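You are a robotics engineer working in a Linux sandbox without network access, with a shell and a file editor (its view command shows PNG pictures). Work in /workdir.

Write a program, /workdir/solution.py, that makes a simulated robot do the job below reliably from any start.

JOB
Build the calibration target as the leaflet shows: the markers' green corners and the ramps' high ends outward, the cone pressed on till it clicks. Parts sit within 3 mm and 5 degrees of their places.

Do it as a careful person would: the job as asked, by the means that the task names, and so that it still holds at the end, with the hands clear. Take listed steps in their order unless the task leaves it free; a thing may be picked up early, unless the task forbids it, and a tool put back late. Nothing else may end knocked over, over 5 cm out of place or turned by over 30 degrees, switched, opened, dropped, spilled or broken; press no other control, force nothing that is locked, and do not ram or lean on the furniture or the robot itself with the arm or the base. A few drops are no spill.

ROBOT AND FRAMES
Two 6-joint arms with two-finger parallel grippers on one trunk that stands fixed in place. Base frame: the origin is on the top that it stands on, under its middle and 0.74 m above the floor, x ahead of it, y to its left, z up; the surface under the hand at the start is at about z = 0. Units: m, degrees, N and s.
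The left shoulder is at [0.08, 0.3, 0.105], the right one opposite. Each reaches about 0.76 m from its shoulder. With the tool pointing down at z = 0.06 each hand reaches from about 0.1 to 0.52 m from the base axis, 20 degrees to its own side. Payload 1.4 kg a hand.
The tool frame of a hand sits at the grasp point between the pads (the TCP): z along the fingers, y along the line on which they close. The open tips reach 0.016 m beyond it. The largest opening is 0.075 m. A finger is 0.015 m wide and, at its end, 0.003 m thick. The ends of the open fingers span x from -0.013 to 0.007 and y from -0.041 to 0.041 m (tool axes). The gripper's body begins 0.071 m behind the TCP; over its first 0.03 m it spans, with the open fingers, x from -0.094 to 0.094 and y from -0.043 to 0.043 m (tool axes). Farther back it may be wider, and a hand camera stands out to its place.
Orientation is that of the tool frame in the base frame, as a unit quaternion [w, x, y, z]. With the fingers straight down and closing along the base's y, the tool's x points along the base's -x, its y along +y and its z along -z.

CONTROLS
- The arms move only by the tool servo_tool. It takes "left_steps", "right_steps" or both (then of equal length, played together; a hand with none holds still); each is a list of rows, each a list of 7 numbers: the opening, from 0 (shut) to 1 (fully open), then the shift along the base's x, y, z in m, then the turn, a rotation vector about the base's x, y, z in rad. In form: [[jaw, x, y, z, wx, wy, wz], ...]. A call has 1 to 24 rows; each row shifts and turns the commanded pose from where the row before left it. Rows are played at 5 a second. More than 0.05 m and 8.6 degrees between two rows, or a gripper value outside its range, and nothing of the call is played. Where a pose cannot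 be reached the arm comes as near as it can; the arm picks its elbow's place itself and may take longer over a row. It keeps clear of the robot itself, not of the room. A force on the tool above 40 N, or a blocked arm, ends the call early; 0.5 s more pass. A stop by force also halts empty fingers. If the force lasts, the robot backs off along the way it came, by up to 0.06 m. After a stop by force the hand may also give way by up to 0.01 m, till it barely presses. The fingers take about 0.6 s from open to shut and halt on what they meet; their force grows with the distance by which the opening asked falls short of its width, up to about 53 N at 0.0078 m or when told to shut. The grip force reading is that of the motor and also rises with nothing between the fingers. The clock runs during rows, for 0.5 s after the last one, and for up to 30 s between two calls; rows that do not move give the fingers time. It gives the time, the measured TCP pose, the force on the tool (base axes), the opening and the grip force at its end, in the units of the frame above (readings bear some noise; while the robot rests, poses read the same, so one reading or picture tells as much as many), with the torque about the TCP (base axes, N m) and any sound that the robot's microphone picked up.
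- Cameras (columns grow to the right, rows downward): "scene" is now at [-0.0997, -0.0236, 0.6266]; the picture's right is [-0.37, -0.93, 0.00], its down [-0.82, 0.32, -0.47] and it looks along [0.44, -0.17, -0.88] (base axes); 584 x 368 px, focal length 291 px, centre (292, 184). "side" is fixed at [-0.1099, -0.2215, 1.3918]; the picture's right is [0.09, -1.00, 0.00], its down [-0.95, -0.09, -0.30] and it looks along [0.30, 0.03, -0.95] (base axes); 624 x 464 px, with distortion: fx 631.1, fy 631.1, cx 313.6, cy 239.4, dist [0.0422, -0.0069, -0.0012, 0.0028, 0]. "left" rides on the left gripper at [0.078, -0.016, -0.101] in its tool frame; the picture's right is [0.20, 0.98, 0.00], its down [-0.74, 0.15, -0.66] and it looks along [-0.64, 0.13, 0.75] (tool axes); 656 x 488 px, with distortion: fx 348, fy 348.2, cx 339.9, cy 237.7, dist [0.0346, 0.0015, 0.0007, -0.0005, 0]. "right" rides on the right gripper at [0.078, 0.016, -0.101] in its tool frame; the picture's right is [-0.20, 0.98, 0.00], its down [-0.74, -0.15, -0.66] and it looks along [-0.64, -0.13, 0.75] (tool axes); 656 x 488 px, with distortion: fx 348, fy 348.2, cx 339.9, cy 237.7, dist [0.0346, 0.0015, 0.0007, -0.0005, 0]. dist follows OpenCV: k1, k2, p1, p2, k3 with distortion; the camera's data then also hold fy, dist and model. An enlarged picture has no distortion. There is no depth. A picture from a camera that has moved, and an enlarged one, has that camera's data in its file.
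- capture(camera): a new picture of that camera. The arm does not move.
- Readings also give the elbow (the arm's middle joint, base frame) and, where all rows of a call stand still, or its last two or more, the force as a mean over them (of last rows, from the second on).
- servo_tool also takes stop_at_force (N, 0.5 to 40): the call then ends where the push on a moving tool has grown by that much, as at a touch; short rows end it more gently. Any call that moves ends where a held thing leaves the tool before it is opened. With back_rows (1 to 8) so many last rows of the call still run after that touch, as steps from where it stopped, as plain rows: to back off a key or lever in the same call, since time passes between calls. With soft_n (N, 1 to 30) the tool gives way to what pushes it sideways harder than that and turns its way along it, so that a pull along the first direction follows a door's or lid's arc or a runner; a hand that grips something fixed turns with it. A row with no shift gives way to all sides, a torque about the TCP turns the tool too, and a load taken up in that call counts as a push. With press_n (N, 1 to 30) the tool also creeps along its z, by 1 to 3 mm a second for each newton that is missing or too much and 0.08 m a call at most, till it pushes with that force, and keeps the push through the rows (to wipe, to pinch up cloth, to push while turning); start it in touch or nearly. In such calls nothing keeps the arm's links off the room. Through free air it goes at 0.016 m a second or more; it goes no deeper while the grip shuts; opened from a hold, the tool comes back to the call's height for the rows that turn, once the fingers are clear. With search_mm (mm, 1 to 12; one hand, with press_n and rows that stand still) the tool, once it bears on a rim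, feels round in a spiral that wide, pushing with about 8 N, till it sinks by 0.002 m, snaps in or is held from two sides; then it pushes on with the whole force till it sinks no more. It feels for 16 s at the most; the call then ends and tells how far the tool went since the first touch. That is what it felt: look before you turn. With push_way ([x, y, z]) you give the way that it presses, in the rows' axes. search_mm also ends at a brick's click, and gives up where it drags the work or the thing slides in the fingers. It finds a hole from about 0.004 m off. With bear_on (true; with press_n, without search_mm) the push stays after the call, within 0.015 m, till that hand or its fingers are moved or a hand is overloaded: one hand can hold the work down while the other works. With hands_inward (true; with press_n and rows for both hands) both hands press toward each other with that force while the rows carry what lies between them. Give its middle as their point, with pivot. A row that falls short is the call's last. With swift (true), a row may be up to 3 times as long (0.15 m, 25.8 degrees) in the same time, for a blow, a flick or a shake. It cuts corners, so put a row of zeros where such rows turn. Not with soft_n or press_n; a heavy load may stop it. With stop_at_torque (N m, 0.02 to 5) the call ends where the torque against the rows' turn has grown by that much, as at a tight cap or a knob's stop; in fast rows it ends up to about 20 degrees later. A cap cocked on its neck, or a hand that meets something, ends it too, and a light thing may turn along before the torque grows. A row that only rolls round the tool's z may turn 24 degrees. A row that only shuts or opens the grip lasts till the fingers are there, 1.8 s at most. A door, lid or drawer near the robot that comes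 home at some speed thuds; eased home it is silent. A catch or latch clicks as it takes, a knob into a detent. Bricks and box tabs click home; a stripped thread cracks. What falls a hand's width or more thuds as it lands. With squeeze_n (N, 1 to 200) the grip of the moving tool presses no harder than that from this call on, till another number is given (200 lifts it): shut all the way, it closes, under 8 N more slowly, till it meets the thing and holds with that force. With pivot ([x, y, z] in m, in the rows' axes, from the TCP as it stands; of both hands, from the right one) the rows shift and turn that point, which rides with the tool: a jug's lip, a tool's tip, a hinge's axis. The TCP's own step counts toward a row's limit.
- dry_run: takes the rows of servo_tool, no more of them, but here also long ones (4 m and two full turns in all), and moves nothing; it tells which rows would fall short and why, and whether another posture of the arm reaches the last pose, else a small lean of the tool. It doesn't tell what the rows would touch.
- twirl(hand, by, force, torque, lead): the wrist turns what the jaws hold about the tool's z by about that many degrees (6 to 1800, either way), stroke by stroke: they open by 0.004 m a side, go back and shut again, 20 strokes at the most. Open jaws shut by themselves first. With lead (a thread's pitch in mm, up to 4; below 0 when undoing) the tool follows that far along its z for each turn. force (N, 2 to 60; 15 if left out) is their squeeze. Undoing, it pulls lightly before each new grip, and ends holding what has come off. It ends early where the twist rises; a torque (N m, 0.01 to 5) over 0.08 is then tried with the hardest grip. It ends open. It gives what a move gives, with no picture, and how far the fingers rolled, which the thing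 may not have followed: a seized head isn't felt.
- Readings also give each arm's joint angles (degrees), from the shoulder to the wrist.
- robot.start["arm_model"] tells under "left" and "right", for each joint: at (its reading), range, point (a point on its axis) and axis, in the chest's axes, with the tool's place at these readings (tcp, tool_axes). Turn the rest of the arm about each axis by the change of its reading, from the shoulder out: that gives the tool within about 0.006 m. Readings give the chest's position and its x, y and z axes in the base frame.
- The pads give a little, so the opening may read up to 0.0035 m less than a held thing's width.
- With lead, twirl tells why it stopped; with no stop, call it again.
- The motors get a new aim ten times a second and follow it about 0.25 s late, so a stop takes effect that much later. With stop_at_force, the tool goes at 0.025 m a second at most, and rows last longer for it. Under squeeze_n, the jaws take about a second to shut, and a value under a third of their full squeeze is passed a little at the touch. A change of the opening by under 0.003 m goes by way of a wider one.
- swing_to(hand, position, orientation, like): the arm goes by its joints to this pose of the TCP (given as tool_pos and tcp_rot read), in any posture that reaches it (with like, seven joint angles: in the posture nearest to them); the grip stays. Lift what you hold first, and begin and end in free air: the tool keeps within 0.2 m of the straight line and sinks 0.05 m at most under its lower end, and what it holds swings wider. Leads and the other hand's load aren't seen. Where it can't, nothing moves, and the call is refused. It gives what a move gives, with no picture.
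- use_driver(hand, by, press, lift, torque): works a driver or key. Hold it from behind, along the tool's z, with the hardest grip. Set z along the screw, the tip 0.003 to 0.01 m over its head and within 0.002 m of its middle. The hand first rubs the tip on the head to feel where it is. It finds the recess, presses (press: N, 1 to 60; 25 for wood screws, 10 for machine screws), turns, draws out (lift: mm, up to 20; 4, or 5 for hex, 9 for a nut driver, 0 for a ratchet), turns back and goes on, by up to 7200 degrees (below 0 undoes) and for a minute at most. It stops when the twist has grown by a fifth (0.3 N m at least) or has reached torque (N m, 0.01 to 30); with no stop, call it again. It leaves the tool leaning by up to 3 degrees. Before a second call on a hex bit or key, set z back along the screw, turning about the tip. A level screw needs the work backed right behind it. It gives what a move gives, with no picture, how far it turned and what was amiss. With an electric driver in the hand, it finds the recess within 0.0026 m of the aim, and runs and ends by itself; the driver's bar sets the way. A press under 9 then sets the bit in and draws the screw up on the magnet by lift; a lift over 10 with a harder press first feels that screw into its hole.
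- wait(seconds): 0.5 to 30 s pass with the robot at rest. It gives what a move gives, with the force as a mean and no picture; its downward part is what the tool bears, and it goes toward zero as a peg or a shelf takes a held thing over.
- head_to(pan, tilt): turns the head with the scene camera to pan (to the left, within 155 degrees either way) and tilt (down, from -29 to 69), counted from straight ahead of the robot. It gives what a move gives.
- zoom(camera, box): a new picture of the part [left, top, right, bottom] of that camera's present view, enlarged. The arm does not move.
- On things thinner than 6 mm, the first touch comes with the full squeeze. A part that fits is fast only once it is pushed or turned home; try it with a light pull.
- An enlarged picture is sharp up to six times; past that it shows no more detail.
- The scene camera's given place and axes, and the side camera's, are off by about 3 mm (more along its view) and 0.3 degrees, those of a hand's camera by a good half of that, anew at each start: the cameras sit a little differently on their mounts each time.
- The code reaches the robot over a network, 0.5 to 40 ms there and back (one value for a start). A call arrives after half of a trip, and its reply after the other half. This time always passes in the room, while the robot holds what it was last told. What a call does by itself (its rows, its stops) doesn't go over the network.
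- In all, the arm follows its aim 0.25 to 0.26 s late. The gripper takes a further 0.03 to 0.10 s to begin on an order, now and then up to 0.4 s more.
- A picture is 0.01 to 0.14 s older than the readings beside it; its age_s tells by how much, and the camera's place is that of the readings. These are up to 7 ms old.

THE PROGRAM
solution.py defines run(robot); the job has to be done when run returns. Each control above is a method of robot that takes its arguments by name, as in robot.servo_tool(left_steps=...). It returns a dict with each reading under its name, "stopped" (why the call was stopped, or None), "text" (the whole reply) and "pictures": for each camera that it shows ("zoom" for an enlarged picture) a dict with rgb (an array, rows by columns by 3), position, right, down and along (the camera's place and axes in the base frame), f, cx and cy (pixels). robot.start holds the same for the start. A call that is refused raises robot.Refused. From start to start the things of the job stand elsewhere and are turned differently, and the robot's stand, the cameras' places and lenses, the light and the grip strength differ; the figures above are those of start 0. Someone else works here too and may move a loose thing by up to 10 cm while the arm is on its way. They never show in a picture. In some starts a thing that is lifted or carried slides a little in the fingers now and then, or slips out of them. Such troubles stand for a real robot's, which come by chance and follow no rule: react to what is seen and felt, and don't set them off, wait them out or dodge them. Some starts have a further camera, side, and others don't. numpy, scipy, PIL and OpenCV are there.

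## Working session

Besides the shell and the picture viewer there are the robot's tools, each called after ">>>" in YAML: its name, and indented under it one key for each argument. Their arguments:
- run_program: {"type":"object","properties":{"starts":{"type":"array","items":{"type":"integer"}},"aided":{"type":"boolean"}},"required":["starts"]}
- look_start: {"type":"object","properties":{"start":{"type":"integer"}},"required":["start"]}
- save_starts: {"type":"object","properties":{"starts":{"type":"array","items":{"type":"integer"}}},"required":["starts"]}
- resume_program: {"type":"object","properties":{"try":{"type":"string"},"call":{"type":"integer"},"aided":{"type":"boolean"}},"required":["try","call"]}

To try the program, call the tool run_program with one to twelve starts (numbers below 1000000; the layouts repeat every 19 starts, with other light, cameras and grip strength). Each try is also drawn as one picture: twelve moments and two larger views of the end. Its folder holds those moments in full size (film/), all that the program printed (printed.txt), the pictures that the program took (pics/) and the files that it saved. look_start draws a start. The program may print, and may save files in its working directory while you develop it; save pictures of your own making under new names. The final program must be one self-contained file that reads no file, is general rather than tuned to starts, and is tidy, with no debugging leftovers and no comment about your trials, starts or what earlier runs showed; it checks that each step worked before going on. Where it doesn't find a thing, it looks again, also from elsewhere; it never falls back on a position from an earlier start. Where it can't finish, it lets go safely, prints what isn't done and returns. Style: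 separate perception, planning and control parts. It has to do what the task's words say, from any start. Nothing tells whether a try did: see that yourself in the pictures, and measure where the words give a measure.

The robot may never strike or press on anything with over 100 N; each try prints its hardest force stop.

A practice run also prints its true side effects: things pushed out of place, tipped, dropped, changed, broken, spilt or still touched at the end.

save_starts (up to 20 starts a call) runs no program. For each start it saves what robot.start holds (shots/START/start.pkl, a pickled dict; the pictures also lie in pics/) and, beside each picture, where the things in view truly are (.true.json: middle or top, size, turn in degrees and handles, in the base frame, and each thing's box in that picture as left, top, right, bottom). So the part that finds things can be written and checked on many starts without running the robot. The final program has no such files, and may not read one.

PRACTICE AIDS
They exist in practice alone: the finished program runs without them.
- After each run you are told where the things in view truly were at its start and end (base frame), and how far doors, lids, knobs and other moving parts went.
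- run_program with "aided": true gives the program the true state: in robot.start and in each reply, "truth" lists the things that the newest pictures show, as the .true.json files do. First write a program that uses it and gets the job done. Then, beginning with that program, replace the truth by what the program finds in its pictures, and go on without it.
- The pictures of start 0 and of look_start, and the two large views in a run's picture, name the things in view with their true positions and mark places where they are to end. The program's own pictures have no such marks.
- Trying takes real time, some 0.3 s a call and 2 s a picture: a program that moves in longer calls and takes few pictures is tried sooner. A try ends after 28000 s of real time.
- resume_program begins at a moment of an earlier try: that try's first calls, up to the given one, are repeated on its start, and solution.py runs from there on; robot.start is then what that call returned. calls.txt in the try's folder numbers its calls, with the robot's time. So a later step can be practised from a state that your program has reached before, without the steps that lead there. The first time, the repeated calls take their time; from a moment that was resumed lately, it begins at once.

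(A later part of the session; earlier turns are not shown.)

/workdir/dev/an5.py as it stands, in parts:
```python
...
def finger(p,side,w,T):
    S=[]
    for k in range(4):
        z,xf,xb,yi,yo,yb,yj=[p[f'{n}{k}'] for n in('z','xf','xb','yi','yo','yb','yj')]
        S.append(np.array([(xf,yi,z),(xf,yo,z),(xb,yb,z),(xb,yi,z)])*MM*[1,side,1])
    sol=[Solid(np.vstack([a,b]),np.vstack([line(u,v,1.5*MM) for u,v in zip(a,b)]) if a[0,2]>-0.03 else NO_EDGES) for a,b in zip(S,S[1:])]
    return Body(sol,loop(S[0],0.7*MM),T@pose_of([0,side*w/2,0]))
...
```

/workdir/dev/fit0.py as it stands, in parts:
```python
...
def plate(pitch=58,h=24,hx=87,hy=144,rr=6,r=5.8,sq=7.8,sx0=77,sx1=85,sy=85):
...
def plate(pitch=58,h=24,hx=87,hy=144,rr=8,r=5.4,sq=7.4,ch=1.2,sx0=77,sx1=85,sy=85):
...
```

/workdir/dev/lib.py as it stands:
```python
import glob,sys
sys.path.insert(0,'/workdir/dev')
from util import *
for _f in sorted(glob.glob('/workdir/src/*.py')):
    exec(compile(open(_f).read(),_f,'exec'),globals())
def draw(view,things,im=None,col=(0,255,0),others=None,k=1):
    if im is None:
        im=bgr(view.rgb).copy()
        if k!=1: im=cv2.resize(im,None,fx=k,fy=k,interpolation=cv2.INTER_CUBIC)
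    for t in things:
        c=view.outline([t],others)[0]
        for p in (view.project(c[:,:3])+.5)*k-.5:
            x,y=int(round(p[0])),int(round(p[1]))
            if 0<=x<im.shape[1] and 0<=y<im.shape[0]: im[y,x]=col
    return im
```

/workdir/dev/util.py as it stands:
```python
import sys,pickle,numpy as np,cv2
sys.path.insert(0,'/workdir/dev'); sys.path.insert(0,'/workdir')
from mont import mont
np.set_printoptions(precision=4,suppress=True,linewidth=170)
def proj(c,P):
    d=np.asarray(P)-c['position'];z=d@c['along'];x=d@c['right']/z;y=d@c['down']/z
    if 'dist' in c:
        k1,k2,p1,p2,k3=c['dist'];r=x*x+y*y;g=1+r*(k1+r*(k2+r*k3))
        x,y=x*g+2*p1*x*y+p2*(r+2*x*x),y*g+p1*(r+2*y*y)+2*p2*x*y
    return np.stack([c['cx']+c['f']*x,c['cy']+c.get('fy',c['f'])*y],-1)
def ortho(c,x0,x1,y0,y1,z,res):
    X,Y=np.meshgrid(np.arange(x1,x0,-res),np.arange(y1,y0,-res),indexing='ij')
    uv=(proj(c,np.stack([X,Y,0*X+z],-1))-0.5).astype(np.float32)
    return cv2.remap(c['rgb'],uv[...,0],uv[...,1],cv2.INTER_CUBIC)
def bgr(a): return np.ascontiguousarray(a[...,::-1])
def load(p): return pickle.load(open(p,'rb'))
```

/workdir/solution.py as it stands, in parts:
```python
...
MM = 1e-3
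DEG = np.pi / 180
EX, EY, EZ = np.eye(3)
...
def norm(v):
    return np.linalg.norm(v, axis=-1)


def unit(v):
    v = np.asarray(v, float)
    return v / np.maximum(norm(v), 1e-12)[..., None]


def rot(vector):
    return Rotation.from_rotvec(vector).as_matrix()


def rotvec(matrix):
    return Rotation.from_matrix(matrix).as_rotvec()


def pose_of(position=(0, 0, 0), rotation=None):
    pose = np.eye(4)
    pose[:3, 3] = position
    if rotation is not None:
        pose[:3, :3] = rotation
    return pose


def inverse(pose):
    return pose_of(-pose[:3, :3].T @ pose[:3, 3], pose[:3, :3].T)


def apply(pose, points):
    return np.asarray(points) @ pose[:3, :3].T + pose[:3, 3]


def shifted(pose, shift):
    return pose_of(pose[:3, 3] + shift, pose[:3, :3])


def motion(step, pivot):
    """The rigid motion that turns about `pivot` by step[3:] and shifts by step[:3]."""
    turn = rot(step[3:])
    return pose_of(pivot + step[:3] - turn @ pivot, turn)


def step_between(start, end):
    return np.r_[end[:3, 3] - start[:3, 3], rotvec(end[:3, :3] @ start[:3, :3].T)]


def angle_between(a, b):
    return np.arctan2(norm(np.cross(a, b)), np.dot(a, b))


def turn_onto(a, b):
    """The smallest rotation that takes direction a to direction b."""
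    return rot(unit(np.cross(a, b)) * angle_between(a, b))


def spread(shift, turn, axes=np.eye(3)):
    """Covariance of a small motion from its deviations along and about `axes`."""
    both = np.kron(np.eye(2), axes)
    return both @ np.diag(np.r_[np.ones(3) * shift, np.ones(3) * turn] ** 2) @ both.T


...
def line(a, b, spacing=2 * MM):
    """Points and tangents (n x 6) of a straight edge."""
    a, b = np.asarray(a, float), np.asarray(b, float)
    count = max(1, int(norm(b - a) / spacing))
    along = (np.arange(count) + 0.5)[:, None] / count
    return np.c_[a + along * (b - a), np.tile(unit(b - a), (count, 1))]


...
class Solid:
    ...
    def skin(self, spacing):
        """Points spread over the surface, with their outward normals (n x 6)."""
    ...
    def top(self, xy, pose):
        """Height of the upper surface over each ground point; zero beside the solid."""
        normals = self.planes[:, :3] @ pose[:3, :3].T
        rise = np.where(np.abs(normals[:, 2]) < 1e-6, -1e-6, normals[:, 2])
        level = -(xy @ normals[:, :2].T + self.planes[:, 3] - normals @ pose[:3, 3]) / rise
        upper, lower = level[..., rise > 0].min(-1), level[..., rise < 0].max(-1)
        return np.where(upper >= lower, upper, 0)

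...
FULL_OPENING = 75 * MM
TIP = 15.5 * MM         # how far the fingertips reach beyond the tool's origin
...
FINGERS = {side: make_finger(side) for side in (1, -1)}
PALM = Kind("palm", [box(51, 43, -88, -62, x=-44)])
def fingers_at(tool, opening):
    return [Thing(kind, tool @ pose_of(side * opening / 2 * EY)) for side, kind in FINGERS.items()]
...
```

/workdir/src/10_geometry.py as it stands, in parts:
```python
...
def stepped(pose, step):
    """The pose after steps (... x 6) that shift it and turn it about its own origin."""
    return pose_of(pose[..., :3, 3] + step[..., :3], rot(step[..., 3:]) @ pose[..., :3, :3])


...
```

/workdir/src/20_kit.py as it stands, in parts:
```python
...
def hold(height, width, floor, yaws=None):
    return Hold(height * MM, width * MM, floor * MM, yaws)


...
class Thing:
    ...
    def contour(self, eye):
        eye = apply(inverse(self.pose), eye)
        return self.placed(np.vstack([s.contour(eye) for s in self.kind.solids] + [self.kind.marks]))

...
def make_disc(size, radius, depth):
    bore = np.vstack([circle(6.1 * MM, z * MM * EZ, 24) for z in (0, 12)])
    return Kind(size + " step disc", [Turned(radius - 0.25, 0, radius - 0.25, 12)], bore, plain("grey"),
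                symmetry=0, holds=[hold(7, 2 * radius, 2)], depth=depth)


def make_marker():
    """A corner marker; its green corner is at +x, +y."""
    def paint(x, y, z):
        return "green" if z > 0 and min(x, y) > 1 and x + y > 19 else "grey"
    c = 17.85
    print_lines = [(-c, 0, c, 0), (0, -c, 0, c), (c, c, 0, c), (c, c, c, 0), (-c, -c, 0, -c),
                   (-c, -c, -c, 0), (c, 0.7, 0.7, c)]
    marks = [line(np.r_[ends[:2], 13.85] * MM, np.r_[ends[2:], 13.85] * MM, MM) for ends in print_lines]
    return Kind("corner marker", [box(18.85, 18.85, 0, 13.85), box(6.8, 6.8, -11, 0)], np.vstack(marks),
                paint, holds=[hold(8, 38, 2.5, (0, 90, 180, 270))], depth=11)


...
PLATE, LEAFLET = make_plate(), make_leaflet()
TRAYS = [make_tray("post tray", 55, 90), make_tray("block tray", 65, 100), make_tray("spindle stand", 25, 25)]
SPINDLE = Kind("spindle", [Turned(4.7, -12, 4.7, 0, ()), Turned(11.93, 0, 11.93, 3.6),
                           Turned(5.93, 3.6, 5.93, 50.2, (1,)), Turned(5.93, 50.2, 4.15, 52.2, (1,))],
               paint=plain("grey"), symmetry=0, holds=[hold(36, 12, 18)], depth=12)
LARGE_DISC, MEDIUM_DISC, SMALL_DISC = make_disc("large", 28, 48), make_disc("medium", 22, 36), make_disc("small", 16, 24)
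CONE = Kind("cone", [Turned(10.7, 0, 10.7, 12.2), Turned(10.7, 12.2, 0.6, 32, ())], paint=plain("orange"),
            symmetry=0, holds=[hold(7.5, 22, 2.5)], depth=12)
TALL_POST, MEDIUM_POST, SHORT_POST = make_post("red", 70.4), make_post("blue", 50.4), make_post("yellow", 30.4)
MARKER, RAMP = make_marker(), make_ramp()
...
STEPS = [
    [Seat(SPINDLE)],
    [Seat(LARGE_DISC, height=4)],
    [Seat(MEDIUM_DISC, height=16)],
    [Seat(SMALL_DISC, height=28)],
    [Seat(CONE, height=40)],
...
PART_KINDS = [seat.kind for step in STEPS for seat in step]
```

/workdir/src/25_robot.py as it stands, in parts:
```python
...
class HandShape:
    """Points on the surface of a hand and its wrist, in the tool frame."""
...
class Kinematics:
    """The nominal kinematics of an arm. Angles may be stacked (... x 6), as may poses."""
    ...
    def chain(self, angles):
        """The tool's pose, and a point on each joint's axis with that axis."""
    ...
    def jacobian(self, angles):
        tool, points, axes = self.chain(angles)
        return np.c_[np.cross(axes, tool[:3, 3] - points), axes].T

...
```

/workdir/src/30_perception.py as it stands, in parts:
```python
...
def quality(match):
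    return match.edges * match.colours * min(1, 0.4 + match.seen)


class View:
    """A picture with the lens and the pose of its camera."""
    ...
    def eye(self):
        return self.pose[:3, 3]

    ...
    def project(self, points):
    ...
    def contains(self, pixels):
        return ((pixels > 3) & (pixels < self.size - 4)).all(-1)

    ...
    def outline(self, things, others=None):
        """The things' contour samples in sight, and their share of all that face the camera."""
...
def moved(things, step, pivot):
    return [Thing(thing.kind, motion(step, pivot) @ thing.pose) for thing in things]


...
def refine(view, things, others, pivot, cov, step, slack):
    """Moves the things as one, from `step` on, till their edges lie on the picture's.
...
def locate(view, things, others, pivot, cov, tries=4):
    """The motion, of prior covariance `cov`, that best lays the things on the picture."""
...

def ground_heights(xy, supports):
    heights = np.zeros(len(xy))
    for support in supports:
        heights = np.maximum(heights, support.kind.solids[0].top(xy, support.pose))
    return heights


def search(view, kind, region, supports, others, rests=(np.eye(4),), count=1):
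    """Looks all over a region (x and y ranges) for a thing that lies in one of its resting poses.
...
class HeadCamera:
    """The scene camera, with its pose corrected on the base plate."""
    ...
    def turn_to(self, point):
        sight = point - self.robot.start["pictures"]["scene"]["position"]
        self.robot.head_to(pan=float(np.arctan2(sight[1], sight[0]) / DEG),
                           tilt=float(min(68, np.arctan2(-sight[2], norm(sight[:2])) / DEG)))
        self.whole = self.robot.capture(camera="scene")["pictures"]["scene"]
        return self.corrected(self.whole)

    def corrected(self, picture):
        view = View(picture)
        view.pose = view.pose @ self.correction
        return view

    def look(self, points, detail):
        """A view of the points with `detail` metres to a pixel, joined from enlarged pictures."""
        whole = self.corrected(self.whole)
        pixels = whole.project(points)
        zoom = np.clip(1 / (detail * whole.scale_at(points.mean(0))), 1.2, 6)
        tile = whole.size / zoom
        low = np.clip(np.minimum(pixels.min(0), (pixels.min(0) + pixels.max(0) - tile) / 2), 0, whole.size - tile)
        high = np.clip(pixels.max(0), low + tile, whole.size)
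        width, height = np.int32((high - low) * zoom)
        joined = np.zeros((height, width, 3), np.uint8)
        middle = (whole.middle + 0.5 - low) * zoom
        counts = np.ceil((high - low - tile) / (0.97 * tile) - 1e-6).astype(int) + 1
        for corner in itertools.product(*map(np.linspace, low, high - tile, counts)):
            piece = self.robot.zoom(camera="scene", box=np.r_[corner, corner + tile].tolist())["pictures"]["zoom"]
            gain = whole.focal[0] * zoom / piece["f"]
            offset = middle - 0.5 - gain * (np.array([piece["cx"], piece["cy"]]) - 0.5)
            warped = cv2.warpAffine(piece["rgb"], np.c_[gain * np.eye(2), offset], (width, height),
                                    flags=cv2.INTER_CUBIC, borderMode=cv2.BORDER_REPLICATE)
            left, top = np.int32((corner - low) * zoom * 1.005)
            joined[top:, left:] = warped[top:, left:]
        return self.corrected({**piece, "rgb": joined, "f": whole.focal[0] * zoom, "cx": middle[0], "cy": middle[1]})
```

```bash
cd /workdir && cat > src/35_calibration.py <<'EOF'
class Calibration:
    """Where a hand truly is at given joint angles: a Kalman filter on the arm's errors.

    Its state holds the joints' offsets, their sag under gravity, the arm's shift against the
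    bench, the hand's offset on the wrist, and what is left over near the present posture.
    """

    OFFSETS, SAG, SHIFT, HAND, LOCAL = slice(0, 6), slice(6, 12), slice(12, 15), slice(15, 21), slice(21, 27)
    DEVIATIONS = np.r_[[2.2 * DEG] * 6, np.array([0.1, 5, 5, 12, 12, 0.1]) * DEG, [9 * MM] * 3,
                       [2 * MM] * 3, [0.3 * DEG] * 3, [1.2 * MM] * 3, [0.25 * DEG] * 3]

    def __init__(self, kinematics):
        self.kinematics = kinematics
        self.state, self.cov = np.zeros(27), np.diag(self.DEVIATIONS ** 2)
        self.fingers = np.eye(4)        # the fingers against their nominal place before the camera

    def sagging(self, angles, state):
        tool, points, axes = self.kinematics.chain(angles)
        weight = (tool[..., None, :3, 3] + points[..., 5:, :]) / 2
        return state[self.OFFSETS] + state[self.SAG] * np.cross(weight - points, axes)[..., 2]

    def ends(self, state):
        """The errors at the base and at the hand."""
        hand, local = state[self.HAND], state[self.LOCAL]
        return state[self.SHIFT] + local[:3], pose_of(hand[:3], rot(hand[3:] + local[3:])) @ self.fingers

    def tool(self, angles, state=None):
        state = self.state if state is None else state
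        shift, hand = self.ends(state)
        return shifted(self.kinematics.chain(angles + self.sagging(angles, state))[0] @ hand, shift)

    def solve(self, tools):
        shift, hand = self.ends(self.state)
        angles = true = self.kinematics.solve(shifted(tools, -shift) @ inverse(hand))
        for _ in range(3):
            angles = true - self.sagging(angles, self.state)
        return angles

    def forget(self, turn):
        """Lets the local error fade as the joints turn."""
        kept = np.ones(27)
        kept[self.LOCAL] = np.exp(-norm(turn) / (60 * DEG))
        self.state = kept * self.state
        self.cov = np.outer(kept, kept) * self.cov + np.diag((1 - kept ** 2) * self.DEVIATIONS ** 2)

    def sensitivity(self, angles, pivot):
        """How the state moves a point that rides with the hand (6 x 27)."""
        tool = self.tool(angles)
        rider = inverse(tool) @ pose_of(pivot)
        return np.array([step_between(tool @ rider, self.tool(angles, self.state + change) @ rider) / 1e-5
                         for change in 1e-5 * np.eye(27)]).T

    def sight(self, angles, view, things, others, looseness, least):
        """Finds things in a hand camera's view, and learns from where they appear.

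        `looseness` is the covariance of their own pose. Gives the things as they lie, or None
        if the match has less than the `least` quality.
        """
        pivot = things[0].centre
        rate = self.sensitivity(angles, pivot)
        total = rate @ self.cov @ rate.T + looseness
        match = locate(view, things, others, pivot, total, 12 if np.trace(total[:3, :3]) > (12 * MM) ** 2 else 3)
        note_match(view, things, others, pivot, match, total)  #D
        if quality(match) < least:
            return None
        surprise = np.linalg.solve(total, match.step)
        gain = self.cov @ rate.T @ np.linalg.inv(total)
        self.state = self.state - self.cov @ rate.T @ surprise
        self.cov = self.cov - gain @ (total - match.cov) @ gain.T
        return moved(things, looseness @ surprise, pivot)
EOF
cat > src/37_bench.py <<'EOF'
class Trouble(Exception):
    """A step did not work out; the bench has to be looked at anew."""


WORK_AREA = (0.12, 0.62), (-0.7, 0.3)
FOUND = 0.5             # the least quality of a match that counts as a find


def area_points(region, height=0.03):
    return np.array(list(itertools.product(*region, (0, height))))


def misplacement(thing, pose):
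    """How far a thing is from a pose: the distance and the angle."""
    step = step_between(pose, thing.pose)
    angle = norm(step[3:]) if thing.kind.symmetry else angle_between(pose[:3, 2], thing.pose[:3, 2])
    return norm(step[:3]), angle


class Bench:
    """What is known of the things on the table, as the head camera finds them."""

    def __init__(self, robot):
        self.camera = HeadCamera(robot)
        self.plate, self.trays, self.easels = None, [], []
        self.parts = []         # those that are neither seated nor in a hand
        self.seated = {}

    @property
    def supports(self):
        return [self.plate] + self.trays if self.plate else []

    def things(self, *left_out):
        everything = self.supports + self.easels + self.parts + list(self.seated.values())
        return [thing for thing in everything if thing not in left_out]

    def pose_in(self, seat):
        return self.plate.pose @ seat.on_plate

    def find_fixtures(self, arms):
        """Finds the plate, the trays and the leaflet's easel; gives the view that showed them."""
        whole = self.camera.turn_to(area_points(WORK_AREA).mean(0))
        view = self.camera.look(area_points(WORK_AREA), 0.75 * MM)

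        def find(source, kind, region, known):
            return [thing for thing, match in search(source, kind, region, [], known)[:1] if quality(match) > FOUND]

        plates = find(view, PLATE, WORK_AREA, arms)
        if not plates:
            raise Trouble("the base plate is not in sight")
        self.easels = find(whole, LEAFLET, ((0.3, 0.7), (-0.6, 0.3)), arms + plates)
        trays = []
        for kind in TRAYS:
            trays += find(view, kind, WORK_AREA, arms + plates + self.easels + trays)
        self.camera.level_on(view, plates[0], arms)
        self.plate, *self.trays = [settle(view, thing, arms, 3 * MM)[0] for thing in plates + trays]
        return view

    def find_parts(self, arms, view=None):
        """Checks the known parts against a new picture, and searches for those that are missing."""
        view = view or self.camera.look(area_points(WORK_AREA), 0.75 * MM)
        checked = [settle(view, part, self.things(part) + arms, 2 * MM) for part in self.parts]
        self.parts = [part for part, match in checked if quality(match) > FOUND]
        for kind in SEARCH_ORDER:
            missing = PART_KINDS.count(kind) - sum(thing.kind is kind for thing in self.things())
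            if missing > 0:
                found = search(view, kind, WORK_AREA, self.supports, self.things(*self.supports) + arms, count=missing)
                self.parts += [thing for thing, match in found[:missing] if quality(match) > FOUND]
                note("search", kind.name, [(t.pose[:3, 3], quality(m)) for t, m in found[:missing + 1]])  #D
        note_view(view, self.things(), "survey")  #D
EOF
python3 - <<'EOF'
s=open('/workdir/src/30_perception.py').read()
s=s.replace('''def ground_heights(xy, supports):''','''def sliding(distance, turn):
    """Covariance of a thing that may have slid and turned on what it stands on."""
    return spread([distance, distance, 0.1 * MM], [0.05 * DEG, 0.05 * DEG, turn])


def settle(view, thing, others, distance):
    """The thing where the picture shows it, having slid by about `distance`, and the match."""
    match = locate(view, [thing], others, thing.centre, sliding(distance, distance / thing.kind.radius), 2)
    return moved([thing], match.step, thing.centre)[0], match


def ground_heights(xy, supports):''')
s=s.replace('''    def look(self, points, detail):''','''    def level_on(self, view, plate, others):
        """Corrects the camera, and the view, so that the plate lies flat on the table."""
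        lever = np.eye(6)
        lever[:3, 3:] = np.cross(plate.centre - view.eye, np.eye(3))
        mount = lever @ spread(4 * MM, 0.3 * DEG) @ lever.T
        total = mount + sliding(6 * MM, DEG)
        match = refine(view, [plate], others, plate.centre, total, np.zeros(6), 2)
        levelled = motion(-mount @ np.linalg.solve(total, match.step), plate.centre) @ view.pose
        self.correction = self.correction @ inverse(view.pose) @ levelled
        view.pose = levelled

    def look(self, points, detail):''')
open('/workdir/src/30_perception.py','w').write(s)
s=open('/workdir/src/20_kit.py').read()
s+='''SEARCH_ORDER = [TALL_POST, MEDIUM_POST, SHORT_POST, RAMP, MARKER, CONE, LARGE_DISC, MEDIUM_DISC, SMALL_DISC, SPINDLE]
'''
s=s.replace("holds=[hold(7, 2 * radius, 2)]","holds=[hold(8, 2 * radius, 2)]").replace("hold(7.5, 22, 2.5)","hold(8, 22, 2)").replace("hold(8, 38, 2.5, (0","hold(9, 38, 2.5, (0")
open('/workdir/src/20_kit.py','w').write(s)
EOF
cat > src/40_planning.py <<'EOF'
# ======================================================================================
# Planning: grasps, and paths that keep clear of the things
# ======================================================================================

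YAWS = np.arange(0, 360, 15) * DEG
TILTS = np.arange(-70, 71, 5) * DEG
GAP = 6 * MM            # between an open finger and the part
HOVER = 35 * MM         # how far above its goal a hand stops to look

# How a part gets to a place: the tool's pose in the part's frame, and the part's pose at the end.
Plan = namedtuple("Plan", "cost arm part width grasp goal")


class Terrain:
    """The things as a map of heights; whatever clears it can also rise straight up."""

    CELL, CORNER, SIZE = 2 * MM, np.array([-0.35, -0.95]), np.array([600, 900])
    MARGINS = np.array([2, 4, 8, 12, 20]) * MM

    def __init__(self, things):
        heights = np.zeros(self.SIZE, np.float32)
        for thing in things:
            for solid in thing.kind.solids:
                rows, columns = self.cells(apply(thing.pose, solid.corners))
                window = np.s_[rows.min():rows.max() + 1, columns.min():columns.max() + 1]
                xy = np.moveaxis(np.mgrid[window], 0, -1) * self.CELL + self.CORNER
                heights[window] = np.maximum(heights[window], solid.top(xy, thing.pose))
        self.layers = [cv2.dilate(heights, cv2.getStructuringElement(cv2.MORPH_ELLIPSE, (size, size)))
                       for size in 2 * np.int32(self.MARGINS / self.CELL + 0.5) + 1]

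    def cells(self, points):
        index = np.clip((points[..., :2] - self.CORNER) / self.CELL + 0.5, 0, self.SIZE - 1).astype(np.int32)
        return index[..., 0], index[..., 1]

    def clearance(self, tools, points, landing=False):
        """For each tool pose, how many of the margins its points keep.

        When `landing`, the fingertips need no margin beneath them.
        """
        share = np.clip((TIP - 3 * MM - points[:, 2]) / (80 * MM), 0, 1) if landing else 1
        placed = points @ tools[:, :3, :3].transpose(0, 2, 1) + tools[:, None, :3, 3]
        cells = self.cells(placed)
        return sum((placed[..., 2] >= layer[cells] + margin * share).all(1)
                   for layer, margin in zip(self.layers, self.MARGINS))


def grasps_for(grip):
    """Tool poses in a part's frame for all tilts and yaws, and what each costs by itself."""
    reach = np.minimum((grip.height - grip.floor - 6.5 * MM * np.abs(np.sin(TILTS))) / np.cos(TILTS), 12 * MM)
    contact = np.c_[-reach / 5, 0 * reach, TIP - reach]
    turns = rot(YAWS[:, None] * EZ) @ rot(-TILTS[:, None, None] * EY) @ DOWN
    poses = pose_of(grip.height * EZ - (turns @ contact[:, None, :, None])[..., 0], turns)
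    allowed = np.isin(np.round(YAWS / DEG), grip.yaws) if grip.yaws else np.ones(len(YAWS), bool)
    return poses, np.where((reach > 2 * MM)[:, None] & allowed, (TILTS[:, None] / (20 * DEG)) ** 2, np.inf)


def landing_costs(arm, terrain, tools, opening, rise, costs):
    """Adds to the costs of tool poses how cramped the arm is there, and `rise` above them."""
    ends = np.stack([tools, shifted(tools, rise * EZ)])
    angles = arm.model.solve(ends)
    room = arm.kinematics.room(angles).min(0)
    costs = costs + np.where(room > 2.5 * DEG, (12 * DEG / (np.abs(room) + 4 * DEG)) ** 2, np.inf)
    costs = costs + np.where(np.abs(tools[..., 2, 1]) < 0.3, 0.2 * angles[0, ..., 5] ** 2, np.inf)
    usable = np.isfinite(costs)
    kept = terrain.clearance(tools[usable], arm.shape.points(opening), landing=True)
    costs[usable] += np.array([np.inf, 16, 6, 2, 0.6, 0])[kept]
    return costs


def best_grasp(arm, terrain, part, goal):
    """The cheapest plan by which an arm takes a part as it lies and sets it at a goal."""
    plans = []
    for grip in part.kind.holds:
        grasps, costs = grasps_for(grip)
        opening = grip.width + 2 * GAP
        taking = landing_costs(arm, terrain, part.pose @ grasps, opening, HOVER, costs)
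        setting = landing_costs(arm, terrain, goal @ grasps, opening, part.kind.depth + 15 * MM, 0 * costs)
        spins = np.arange(1 if part.kind.symmetry else len(YAWS))
        totals = np.nan_to_num([taking + np.roll(setting, -spin, 1) for spin in spins], nan=np.inf, posinf=np.inf)
        spin, tilt, yaw = np.unravel_index(totals.argmin(), totals.shape)
        plans.append(Plan(totals.min(), arm, part, grip.width, grasps[tilt, yaw],
                          goal @ pose_of(rotation=rot(YAWS[spin] * EZ))))
    return min(plans, key=lambda plan: plan.cost)


def ladder(arm, terrain, points, tool):
    """Joint angles that raise the tool rung by rung, leaning it outward where the wrist needs that."""
    rises, leans = np.arange(0, 0.26, 0.01), np.arange(0, 60, 1.5) * DEG
    outward = np.cross(unit((tool[:3, 3] - arm.kinematics.base) * [1, 1, 0]), EZ)
    tools = pose_of(tool[:3, 3] + rises[:, None, None] * EZ, rot(leans[:, None] * outward) @ tool[:3, :3])
    angles = arm.model.solve(tools)
    usable = arm.kinematics.room(angles) > 2 * DEG
    usable[0, 0] = True
    chosen = np.arange(len(rises)), usable.argmax(1)
    kept = terrain.clearance(tools[chosen], points)
    fine = usable.any(1) & ((kept >= min(3, kept[0])) | (chosen[1] == 0))
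    return angles[chosen][np.logical_and.accumulate(fine)]


def between(start, end, spacing=2 * DEG):
    return np.linspace(start, end, int(np.abs(end - start).max() / spacing) + 2)


def travel_path(arm, terrain, points, goal):
    """Joint angles that take the hand up, across at the lowest safe height, and down to a goal."""
    start = arm.tool
    up, down = [ladder(arm, terrain, points, tool) for tool in (start, goal)]
    drawn_in = np.array([0, -5, 95, 65, 90, 0]) * DEG
    options = []
    for height in np.arange(min(start[2, 3], goal[2, 3]), 0.3, 0.01):
        a, b = [rungs[:1 + max(0, round((height - tool[2, 3]) / 0.01))] for rungs, tool in ((up, start), (down, goal))]
        for detour in (0, 0.5, 1):
            vias = [q + detour * (drawn_in - q) * [0, 1, 1, 1, 1, 0] for q in np.linspace(a[-1], b[-1], 6)[[1, 4]]]
            across = np.vstack([between(p, q) for p, q in zip([a[-1], *vias], [*vias, b[-1]])])
            kept = terrain.clearance(arm.model.tool(across), points).min()
            options.append((kept, np.vstack([a, across, b[::-1]])))
            if kept == len(Terrain.MARGINS):
                note("path height", height, "detour", detour)  #D
                return options[-1][1]
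    kept, path = max(options, key=lambda option: option[0])
    note("path is tight", kept)  #D
    if kept < 2:
        raise Trouble("there is no free path for the hand")
    return path
EOF
cat > src/50_control.py <<'EOF'
# ======================================================================================
# Control: moving soft joints precisely, and looking through a hand's camera
# ======================================================================================

BACKLASH = np.array([0.2, 0, 0, 0, 0.12, 0.05]) * DEG       # half of each joint's free play
RESOLUTION = np.array([0.04, 0.04, 0.04, 0.06, 0.08, 0.2]) * DEG


def tool_reading(reply, side):
    w, x, y, z = reply[side + "_tcp_rot"]
    return pose_of(reply[side + "_tool_pos"], Rotation.from_quat([x, y, z, w]).as_matrix())


class Friction:
    """Learns how far a joint stays behind its command: a bias, and a band against its direction.

    The first six states are the error of the commanded pose as this program has added it up.
    """

    def __init__(self):
        self.bias, self.band = np.zeros(6), np.array([0.28, 0.5, 0.5, 0.38, 0.35, 0.45]) * DEG
        self.cov = np.diag(np.r_[[0] * 6, [0.1 * DEG] * 6, [0.12 * DEG] * 6] ** 2)
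        self.lose_track(1.5 * MM, 0.4 * DEG)

    def lose_track(self, shift, turn):
        self.cov[:6, :6] += spread(shift, turn)

    def learn(self, jacobian, lag, directions, turn):
        """Takes in the lag of the joints that have a direction; gives the command's error."""
        drift = np.array([0.03, 0.15, 0.1, 0.05, 0.05, 0.03]) * DEG
        self.cov[6:, 6:] += np.diag(np.r_[drift, drift / 2] ** 2) * (0.05 + min(1, norm(turn) / (20 * DEG)))
        rate = np.c_[np.linalg.pinv(jacobian), np.eye(6), np.diag(directions)][directions != 0]
        surprise = np.clip(lag - self.bias - directions * self.band, -DEG, DEG)[directions != 0]
        gain = self.cov @ rate.T @ np.linalg.inv(rate @ self.cov @ rate.T + (0.06 * DEG) ** 2 * np.eye(len(rate)))
        self.cov = self.cov - gain @ rate @ self.cov
        error, bias, band = (gain @ surprise).reshape(3, 6)
        self.bias, self.band = self.bias + bias, np.clip(self.band + band, 0.1 * DEG, 1.2 * DEG)
        return error


class Arm:
    """One arm with its gripper and camera. Poses are true ones, in the frame of the bench."""

    def __init__(self, robot, side):
        self.robot, self.side = robot, side
        self.kinematics = Kinematics(robot.start["arm_model"][side], robot.start["chest position"])
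        self.model, self.friction = Calibration(self.kinematics), Friction()
        self.command = tool_reading(robot.start, side)
        self.mount = inverse(self.command) @ View(robot.start["pictures"][side]).pose
        self.shape = HandShape(self.mount[:3, 3])
        self.angles = self.kinematics.at        # of the links, beyond the joints' free play
        self.opening = FULL_OPENING             # as commanded
        self.held = None                        # the part in the fingers, in the tool frame
        self.read(robot.start)

    def read(self, reply):
        self.reply, self.width = reply, reply[self.side + "_grip_width"]
        motors = np.radians(reply[self.side + "_joint angles"])[JOINTS]
        rate = self.kinematics.jacobian(motors)[:3]
        gap = reply[self.side + "_tool_pos"] - self.kinematics.chain(motors)[0][:3, 3]
        self.motors = motors + rate.T @ np.linalg.solve(rate @ rate.T + 0.03 * np.eye(3), gap)
        angles = np.clip(self.angles, self.motors - BACKLASH, self.motors + BACKLASH)
        self.model.forget(angles - self.angles)
        self.angles = angles

    @property
    def tool(self):
        return self.model.tool(self.angles)

    @property
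    def body(self):
        return self.kinematics.body(self.kinematics.solve(self.tool))

    def points(self):
        """Surface points of the hand and of what it holds, in the tool frame."""
        load = [apply(self.held.pose, self.held.kind.skin[::3, :3])] if self.held else []
        return np.vstack([self.shape.points(max(self.width, self.opening))] + load)

    # ---- moving

    def send(self, commands, **options):
        """Plays commanded poses as rows; tells whether all of them ran."""
        for first in range(0, len(commands), 24):
            poses = [self.command, *commands[first:first + 24]]
            rows = [[self.opening / FULL_OPENING, *step_between(a, b).tolist()] for a, b in zip(poses, poses[1:])]
            self.read(self.robot.servo_tool(**{self.side + "_steps": rows}, **options))
            self.command = poses[-1]
            if self.reply["stopped"] or "out of reach" in self.reply["text"]:
                self.command = tool_reading(self.reply, self.side)
                self.friction.lose_track(4 * MM, DEG)
                return False
        return True

    def follow(self, path, pace, free=True, push=0, **options):
        """Takes the links along a path at `pace` metres a row, leading each joint by its friction.

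        Friction is learned from moves in `free` air; `push` adds a last row that far downward.
        """
        start, commanded = self.motors, self.kinematics.solve(self.command)
        steps = [step_between(a, b) for a, b in itertools.pairwise(self.kinematics.chain(path)[0])]
        length = np.cumsum([0] + [max(norm(s[:3]) / pace, norm(s[3:]) / (6.5 * DEG)) + 1e-9 for s in steps])
        speeds = np.ones(int(length[-1]) + (3 if length[-1] > 1 else 1))
        speeds[[0, -1]] = 0.5, 0.25
        marks = np.r_[0, np.cumsum(speeds)] / speeds.sum() * length[-1]
        rows = np.stack([np.interp(marks, length, joint) for joint in path.T], 1)
        directions = np.sign(np.diff(rows, axis=0)) * (np.ptp(rows, axis=0) > RESOLUTION)
        leading = rows[1:] + self.friction.bias + directions * (BACKLASH + self.friction.band)
        commands = list(self.kinematics.chain(np.where(directions, leading, commanded))[0])
        commands += [shifted(commands[-1], -push * EZ)]
        if not self.send(commands, **options):
            return False
        note_move(self, path, directions[-1])  #D
        if free:
            lag = self.kinematics.solve(self.command) - self.motors
            error = self.friction.learn(self.kinematics.jacobian(self.motors), lag, directions[-1], self.motors - start)
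            self.command = stepped(self.command, -error)
        return True

    def slide_to(self, goal, pace=12 * MM, **options):
        """Moves the tool in a straight line."""
        step = step_between(self.tool, goal)
        path = self.model.solve(stepped(self.tool, np.linspace(0, 1, 9)[:, None] * step))
        if self.kinematics.room(path[-1]) < -DEG:
            raise Trouble("the pose is out of reach")
        return self.follow(path - path[0] + self.angles, pace, **options)

    def rise(self, height, **options):
        return self.slide_to(shifted(self.tool, height * EZ), **options)

    def travel(self, terrain, goal):
        if not self.follow(travel_path(self, terrain, self.points(), goal), 28 * MM):
            raise Trouble(f"the {self.side} arm was stopped on its way: {self.reply['stopped']}")

    def relax(self):
        """The commanded pose at which the arm pushes nowhere."""
        return self.kinematics.chain(self.motors + self.friction.bias)[0]

    def set_jaws(self, opening, rows=3):
        self.opening = min(opening, FULL_OPENING)
        self.send([self.relax()] * rows)

    # ---- looking

    def look(self, points=None):
        """A picture from the hand's camera; with points, enlarged around them."""
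        if points is None:
            view = View(self.robot.capture(camera=self.side)["pictures"][self.side])
            self.lens = view
        else:
            self.lens.pose = self.camera
            pixels = self.lens.project(points)
            size = self.lens.size * np.clip(1.15 * (np.ptp(pixels, axis=0) / self.lens.size).max(), 0.25, 0.9)
            corner = np.clip((pixels.min(0) + pixels.max(0) - size) / 2, 0, self.lens.size - size)
            view = View(self.robot.zoom(camera=self.side, box=np.r_[corner, corner + size].tolist())["pictures"]["zoom"])
        note_rest(self, view)  #D
        view.pose = self.camera
        return view

    @property
    def camera(self):
        return self.tool @ inverse(self.model.fingers) @ self.mount

    def load(self):
        """What the hand holds, in the frame of the bench."""
        return Thing(self.held.kind, self.tool @ self.held.pose)

    def in_the_picture(self):
        return fingers_at(self.tool, self.width) + [Thing(PALM, self.tool)] + ([self.load()] if self.held else [])

    def sight(self, view, things, others, looseness=spread(0.05 * MM, 0.02 * DEG), least=0.3):
        found = self.model.sight(self.angles, view, things, others + self.in_the_picture(), looseness, least)
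        view.pose = self.camera
        return found

    def find_fingers(self):
        """Measures where the open fingers are before the camera; gives the match's quality."""
        tool = self.tool
        fingers = fingers_at(tool, self.width)
        view = self.look(np.vstack([finger.contour(self.camera[:3, 3])[:, :3] for finger in fingers]))
        match = locate(view, fingers, [], view.eye, spread(1.7 * MM, 0.17 * DEG))
        note_match(view, fingers, [], view.eye, match, match.cov)  #D
        return quality(match), self.model.fingers @ inverse(tool) @ motion(match.step, view.eye) @ tool

    def find_load(self, looseness):
        """Measures how the part lies in the fingers; tells whether it was found."""
        tool, load = self.tool, self.load()
        pivot = apply(tool, 8 * MM * EZ)
        view = self.look(load.centre + 1.3 * (apply(load.pose, load.kind.corners) - load.centre))
        cov = spread(looseness * np.array([1, 0.3, 1]) * MM, looseness * np.array([0.5, 2, 0.5]) * DEG, tool[:3, :3])
        match = locate(view, [load], fingers_at(tool, self.width), pivot, cov)
        note_match(view, [load], fingers_at(tool, self.width), pivot, match, cov, tool[:3, :3])  #D
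        if quality(match) > 0.3:
            self.held = Thing(load.kind, inverse(tool) @ motion(match.step, pivot) @ load.pose)
        return quality(match) > 0.3
EOF
cat > src/60_job.py <<'EOF'
# ======================================================================================
# The job
# ======================================================================================

PARKING = {"left": (25, 0.26), "right": (-120, 0.32)}       # azimuth and distance from the arm's base


def pose_around(arm, azimuth, distance, height, lean=0, roll=0):
    heading = rot(EZ * azimuth)
    return pose_of(arm.kinematics.base + heading @ [distance, 0, height], heading @ rot(-EY * lean) @ rot(EZ * roll) @ DOWN)


def nearest_spin(kind, goal, pose):
    """The goal pose of a part, spun about its axis to be nearest to its pose if it is round."""
    if kind.symmetry:
        return goal
    return pose_of(goal[:3, 3], turn_onto(pose[:3, 2], goal[:3, 2]) @ pose[:3, :3])


class Job:
    def __init__(self, robot):
        self.bench = Bench(robot)
        self.arms = [Arm(robot, side) for side in ("right", "left")]
        self.calibrated = set()

    def terrain(self, arm, *left_out):
        others = [other.body for other in self.arms if other is not arm]
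        return Terrain(self.bench.things(*left_out) + others + [MAST, Thing(SHOULDER, pose_of(arm.kinematics.base))])

    def park(self, arm):
        azimuth, distance = PARKING[arm.side]
        goal = pose_around(arm, azimuth * DEG, distance, 0.16, 15 * DEG)
        if norm(goal[:3, 3] - arm.tool[:3, 3]) > 0.04:
            arm.travel(self.terrain(arm), goal)

    def calibrate(self, arm):
        """Learns the arm's errors from a few looks at the nearest large fixture."""
        self.calibrated.add(arm)
        base = arm.kinematics.base
        target = min(self.bench.supports, key=lambda thing: norm(thing.centre - base) - thing.kind.radius)
        azimuth = np.arctan2(*(target.centre - base)[1::-1])
        finger_fits = [arm.find_fingers()] if arm.look() else []
        for turn, distance, height, lean, roll in ((0, 0.25, 0.18, 10, 0), (-20, 0.3, 0.15, 5, 50), (15, 0.3, 0.15, 5, -50)):
            arm.travel(self.terrain(arm), pose_around(arm, azimuth + turn * DEG, distance, height, lean * DEG, roll * DEG))
            view = arm.look()
            for _ in range(2 if turn == 0 else 1):
                arm.sight(view, [target] + self.bench.things(target, *self.bench.easels), self.bench.easels)
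            finger_fits.append(arm.find_fingers())
        arm.model.fingers = max(finger_fits, key=lambda fit: fit[0])[1]

    def choose(self, seats):
        """The plan for the first seat, with the part that leaves the best choice for the others."""
        kind = seats[0].kind
        seats = [seat for seat in seats if seat.kind is kind]
        parts = [part for part in self.bench.parts if part.kind is kind]
        if not parts:
            raise Trouble(f"no {kind.name} is in sight")
        plans = {}
        for (j, part), arm in itertools.product(enumerate(parts), self.arms):
            terrain = self.terrain(arm, part)
            for i, seat in enumerate(seats):
                plan = best_grasp(arm, terrain, part, self.bench.pose_in(seat))
                plans[i, j] = min(plans.get((i, j), plan), plan, key=lambda p: p.cost)
        costs = np.array([[min(plans[i, j].cost, 100) for j in range(len(parts))] for i in range(len(seats))])
        note("costs", costs.tolist())  #D
        order = min(itertools.permutations(range(len(parts))), key=lambda js: sum(row[j] for row, j in zip(costs, js)))
        if not np.isfinite(plans[0, order[0]].cost):
            raise Trouble(f"no grasp takes the {kind.name} to its place")
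        return plans[0, order[0]]

    def spot(self, arm, part, distance):
        """Looks at a part through the hand's camera and updates its pose."""
        view = arm.look()
        near = [thing for thing in self.bench.supports if norm(thing.centre - part.centre) < thing.kind.radius + 0.1]
        if near:
            arm.sight(view, near, self.bench.things(*near), sliding(0.4 * MM, 0.1 * DEG))
        found = arm.sight(view, [part], self.bench.things(part), sliding(distance, 3 * DEG), 0.4)
        if not found:
            raise Trouble(f"the {part.kind.name} is not where it was")
        part.pose = nearest_spin(part.kind, found[0].pose, part.pose)

    def pick(self, plan):
        arm, part = plan.arm, plan.part
        arm.opening = min(plan.width + 2 * GAP, FULL_OPENING)
        arm.travel(self.terrain(arm), shifted(part.pose @ plan.grasp, HOVER * EZ))
        self.spot(arm, part, 3 * MM)
        arm.slide_to(shifted(part.pose @ plan.grasp, 6 * MM * EZ))
        self.spot(arm, part, 1.5 * MM)
        for _ in range(3):
            arm.slide_to(part.pose @ plan.grasp)
            note("grasp error", step_between(arm.tool, part.pose @ plan.grasp) / UNITS)  #D
            if norm(step_between(arm.tool, part.pose @ plan.grasp)[:3]) < 0.8 * MM:
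                break
        arm.set_jaws(0)
        note("closed", arm.width, arm.reply[arm.side + "_grasp_force"], step_between(arm.tool, part.pose @ plan.grasp) / UNITS)  #D
        if abs(arm.width - plan.width) > 5 * MM:
            raise Trouble(f"the fingers missed the {part.kind.name}")
        self.bench.parts.remove(part)
        arm.held = Thing(part.kind, inverse(arm.tool) @ part.pose)
        arm.find_load(1)  #D
        note_truth(arm)  #D
        arm.rise(HOVER, free=False)
        note_truth(arm)  #D

    def place(self, plan, seat):
        arm, kind = plan.arm, plan.part.kind

        def aim(height):
            return shifted(nearest_spin(kind, plan.goal, arm.load().pose), height * EZ) @ inverse(arm.held.pose)

        arm.travel(self.terrain(arm), shifted(plan.goal @ plan.grasp, (kind.depth + 15 * MM) * EZ))
        for attempt in range(6):
            if not arm.find_load(3 if attempt == 0 else 1):
                raise Trouble(f"the {kind.name} is not in the fingers")
            arm.sight(arm.look(), [self.bench.plate], self.bench.things(self.bench.plate))
            note_truth(arm)  #D
            error = step_between(arm.load().pose, aim(kind.depth + 3 * MM) @ arm.held.pose)
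            note("align error", error / UNITS)  #D
            if attempt and norm(error[:2]) < 0.5 * MM and norm(error[3:]) < DEG:
                break
            arm.slide_to(aim(kind.depth + max(5 - attempt, 2) * MM))
        arm.slide_to(aim(0), 5 * MM, free=False, push=3 * MM)
        note("insert error", step_between(arm.tool, aim(0)) / UNITS, arm.reply[arm.side + "_contact_force"])  #D
        note_truth(arm)  #D
        if kind is CONE:
            for _ in range(8):
                arm.send([shifted(arm.command, -4 * MM * EZ)])
                note("press", step_between(arm.tool, aim(0)) / UNITS, arm.reply[arm.side + "_contact_force"])  #D
                if "click" in arm.reply["text"]:
                    break
        arm.send([arm.relax()])
        arm.find_load(1)
        note_truth(arm)  #D
        self.bench.seated[seat], arm.held = Thing(kind, plan.goal), None
        arm.set_jaws(plan.width + 2 * GAP, 2)
        arm.rise(max(HOVER, kind.depth + 15 * MM))

    def run(self):
        for arm in self.arms:
            azimuth = np.arctan2(*(arm.tool[:3, 3] - arm.kinematics.base)[1::-1])
            arm.slide_to(pose_around(arm, azimuth, 0.3, 0.17, 15 * DEG), 25 * MM)
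            self.park(arm)
        bodies = [arm.body for arm in self.arms]
        self.bench.find_parts(bodies, self.bench.find_fixtures(bodies))
        note_bench(self.bench)  #D
        for step in STEPS:
            while seats := [seat for seat in step if seat not in self.bench.seated]:
                plan = self.choose(seats)
                for arm in self.arms:
                    if arm is not plan.arm:
                        self.park(arm)
                if plan.arm not in self.calibrated:
                    self.calibrate(plan.arm)
                    continue
                note_plan(plan, seats[0])  #D
                self.pick(plan)
                self.place(plan, seats[0])
        for arm in self.arms:
            self.park(arm)


def run(robot):
    Job(robot).run()
EOF
cat > dev/devwrap.py <<'EOF'
# ---- development wrapper
import time as _time, pickle as _pickle, traceback as _tb, os as _os
UNITS = np.r_[[MM]*3, [DEG]*3]
_S = dict(n=0, t=0, truth=None, log=None, k=0, bench=None, t0=_time.time(), moves=[], fixes=[], world=np.eye(4), views=[])
def _fmt(a):
    if isinstance(a, (float, np.floating)): return f"{a:.4f}".rstrip('0') if abs(a) < 0.7 else f"{a:.2f}"
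    if isinstance(a, np.ndarray) and a.ndim == 1 and len(a) == 6: return '[' + ' '.join(f"{x:.2f}" for x in a) + ']'
    if isinstance(a, (np.ndarray, list, tuple)): return '[' + ' '.join(_fmt(x) for x in a) + ']'
    return str(a)
def note(*a):
    if _S['log'] is None: _S['log'] = open('log.txt', 'w')
    _S['log'].write(f"{_S['n']} {_S['t']:.0f}s " + ' '.join(_fmt(x) for x in a) + '\n'); _S['log'].flush()
def _draw(view, things, im, col, others=None):
    c = view.outline(things, others)[0]
    p = np.round(view.project(c[:, :3])).astype(int); p = p[view.contains(p)]
    im[p[:, 1], p[:, 0]] = col
def note_view(view, things, tag):
    im = np.ascontiguousarray(view.rgb[..., ::-1])
    if things: _draw(view, things, im, (0, 255, 0))
    cv2.imwrite(f"v{_S['n']:04d}_{tag}.jpg", im, [cv2.IMWRITE_JPEG_QUALITY, 88, cv2.IMWRITE_JPEG_SAMPLING_FACTOR, cv2.IMWRITE_JPEG_SAMPLING_FACTOR_444])
def _pack(ts): return [(t.kind.name if t.kind.name != 'finger' else 'finger%d' % (1 if t.kind is FINGERS[1] else -1), t.pose) for t in ts if t.kind.name != 'arm']
def note_match(view, things, others, pivot, match, cov, axes=np.eye(3)):
    A = np.kron(np.eye(2), axes)
    note('  see', things[0].kind.name, len(things), 'step', A.T @ match.step / UNITS, 'sd0', np.round(np.sqrt(np.trace(cov[:3, :3])) / MM, 1), 'sd', np.sqrt(np.diag(A.T @ match.cov @ A)) / UNITS, f"e{match.edges:.2f} c{match.colours:.2f} s{match.seen:.2f}")
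    _S['views'].append(dict(n=getattr(view, 'n', _S['n']), pose=view.pose, focal=view.focal, middle=view.middle, dist=view.distortion, things=_pack(things), others=_pack(others), pivot=pivot, cov=cov, match=tuple(match)))
def note_rest(arm, view):
    view.n = _S['n']
    e = step_between(arm.kinematics.chain(arm.motors)[0] @ arm.mount, view.pose) / UNITS
    if norm(e[:3]) > 0.8: note('  not at rest', e)
    _S['fixes'].append(dict(n=_S['n'], side=arm.side, motors=arm.motors, angles=arm.angles, given=view.pose, truth=_S['truth'], width=arm.width))
def note_move(arm, path, d):
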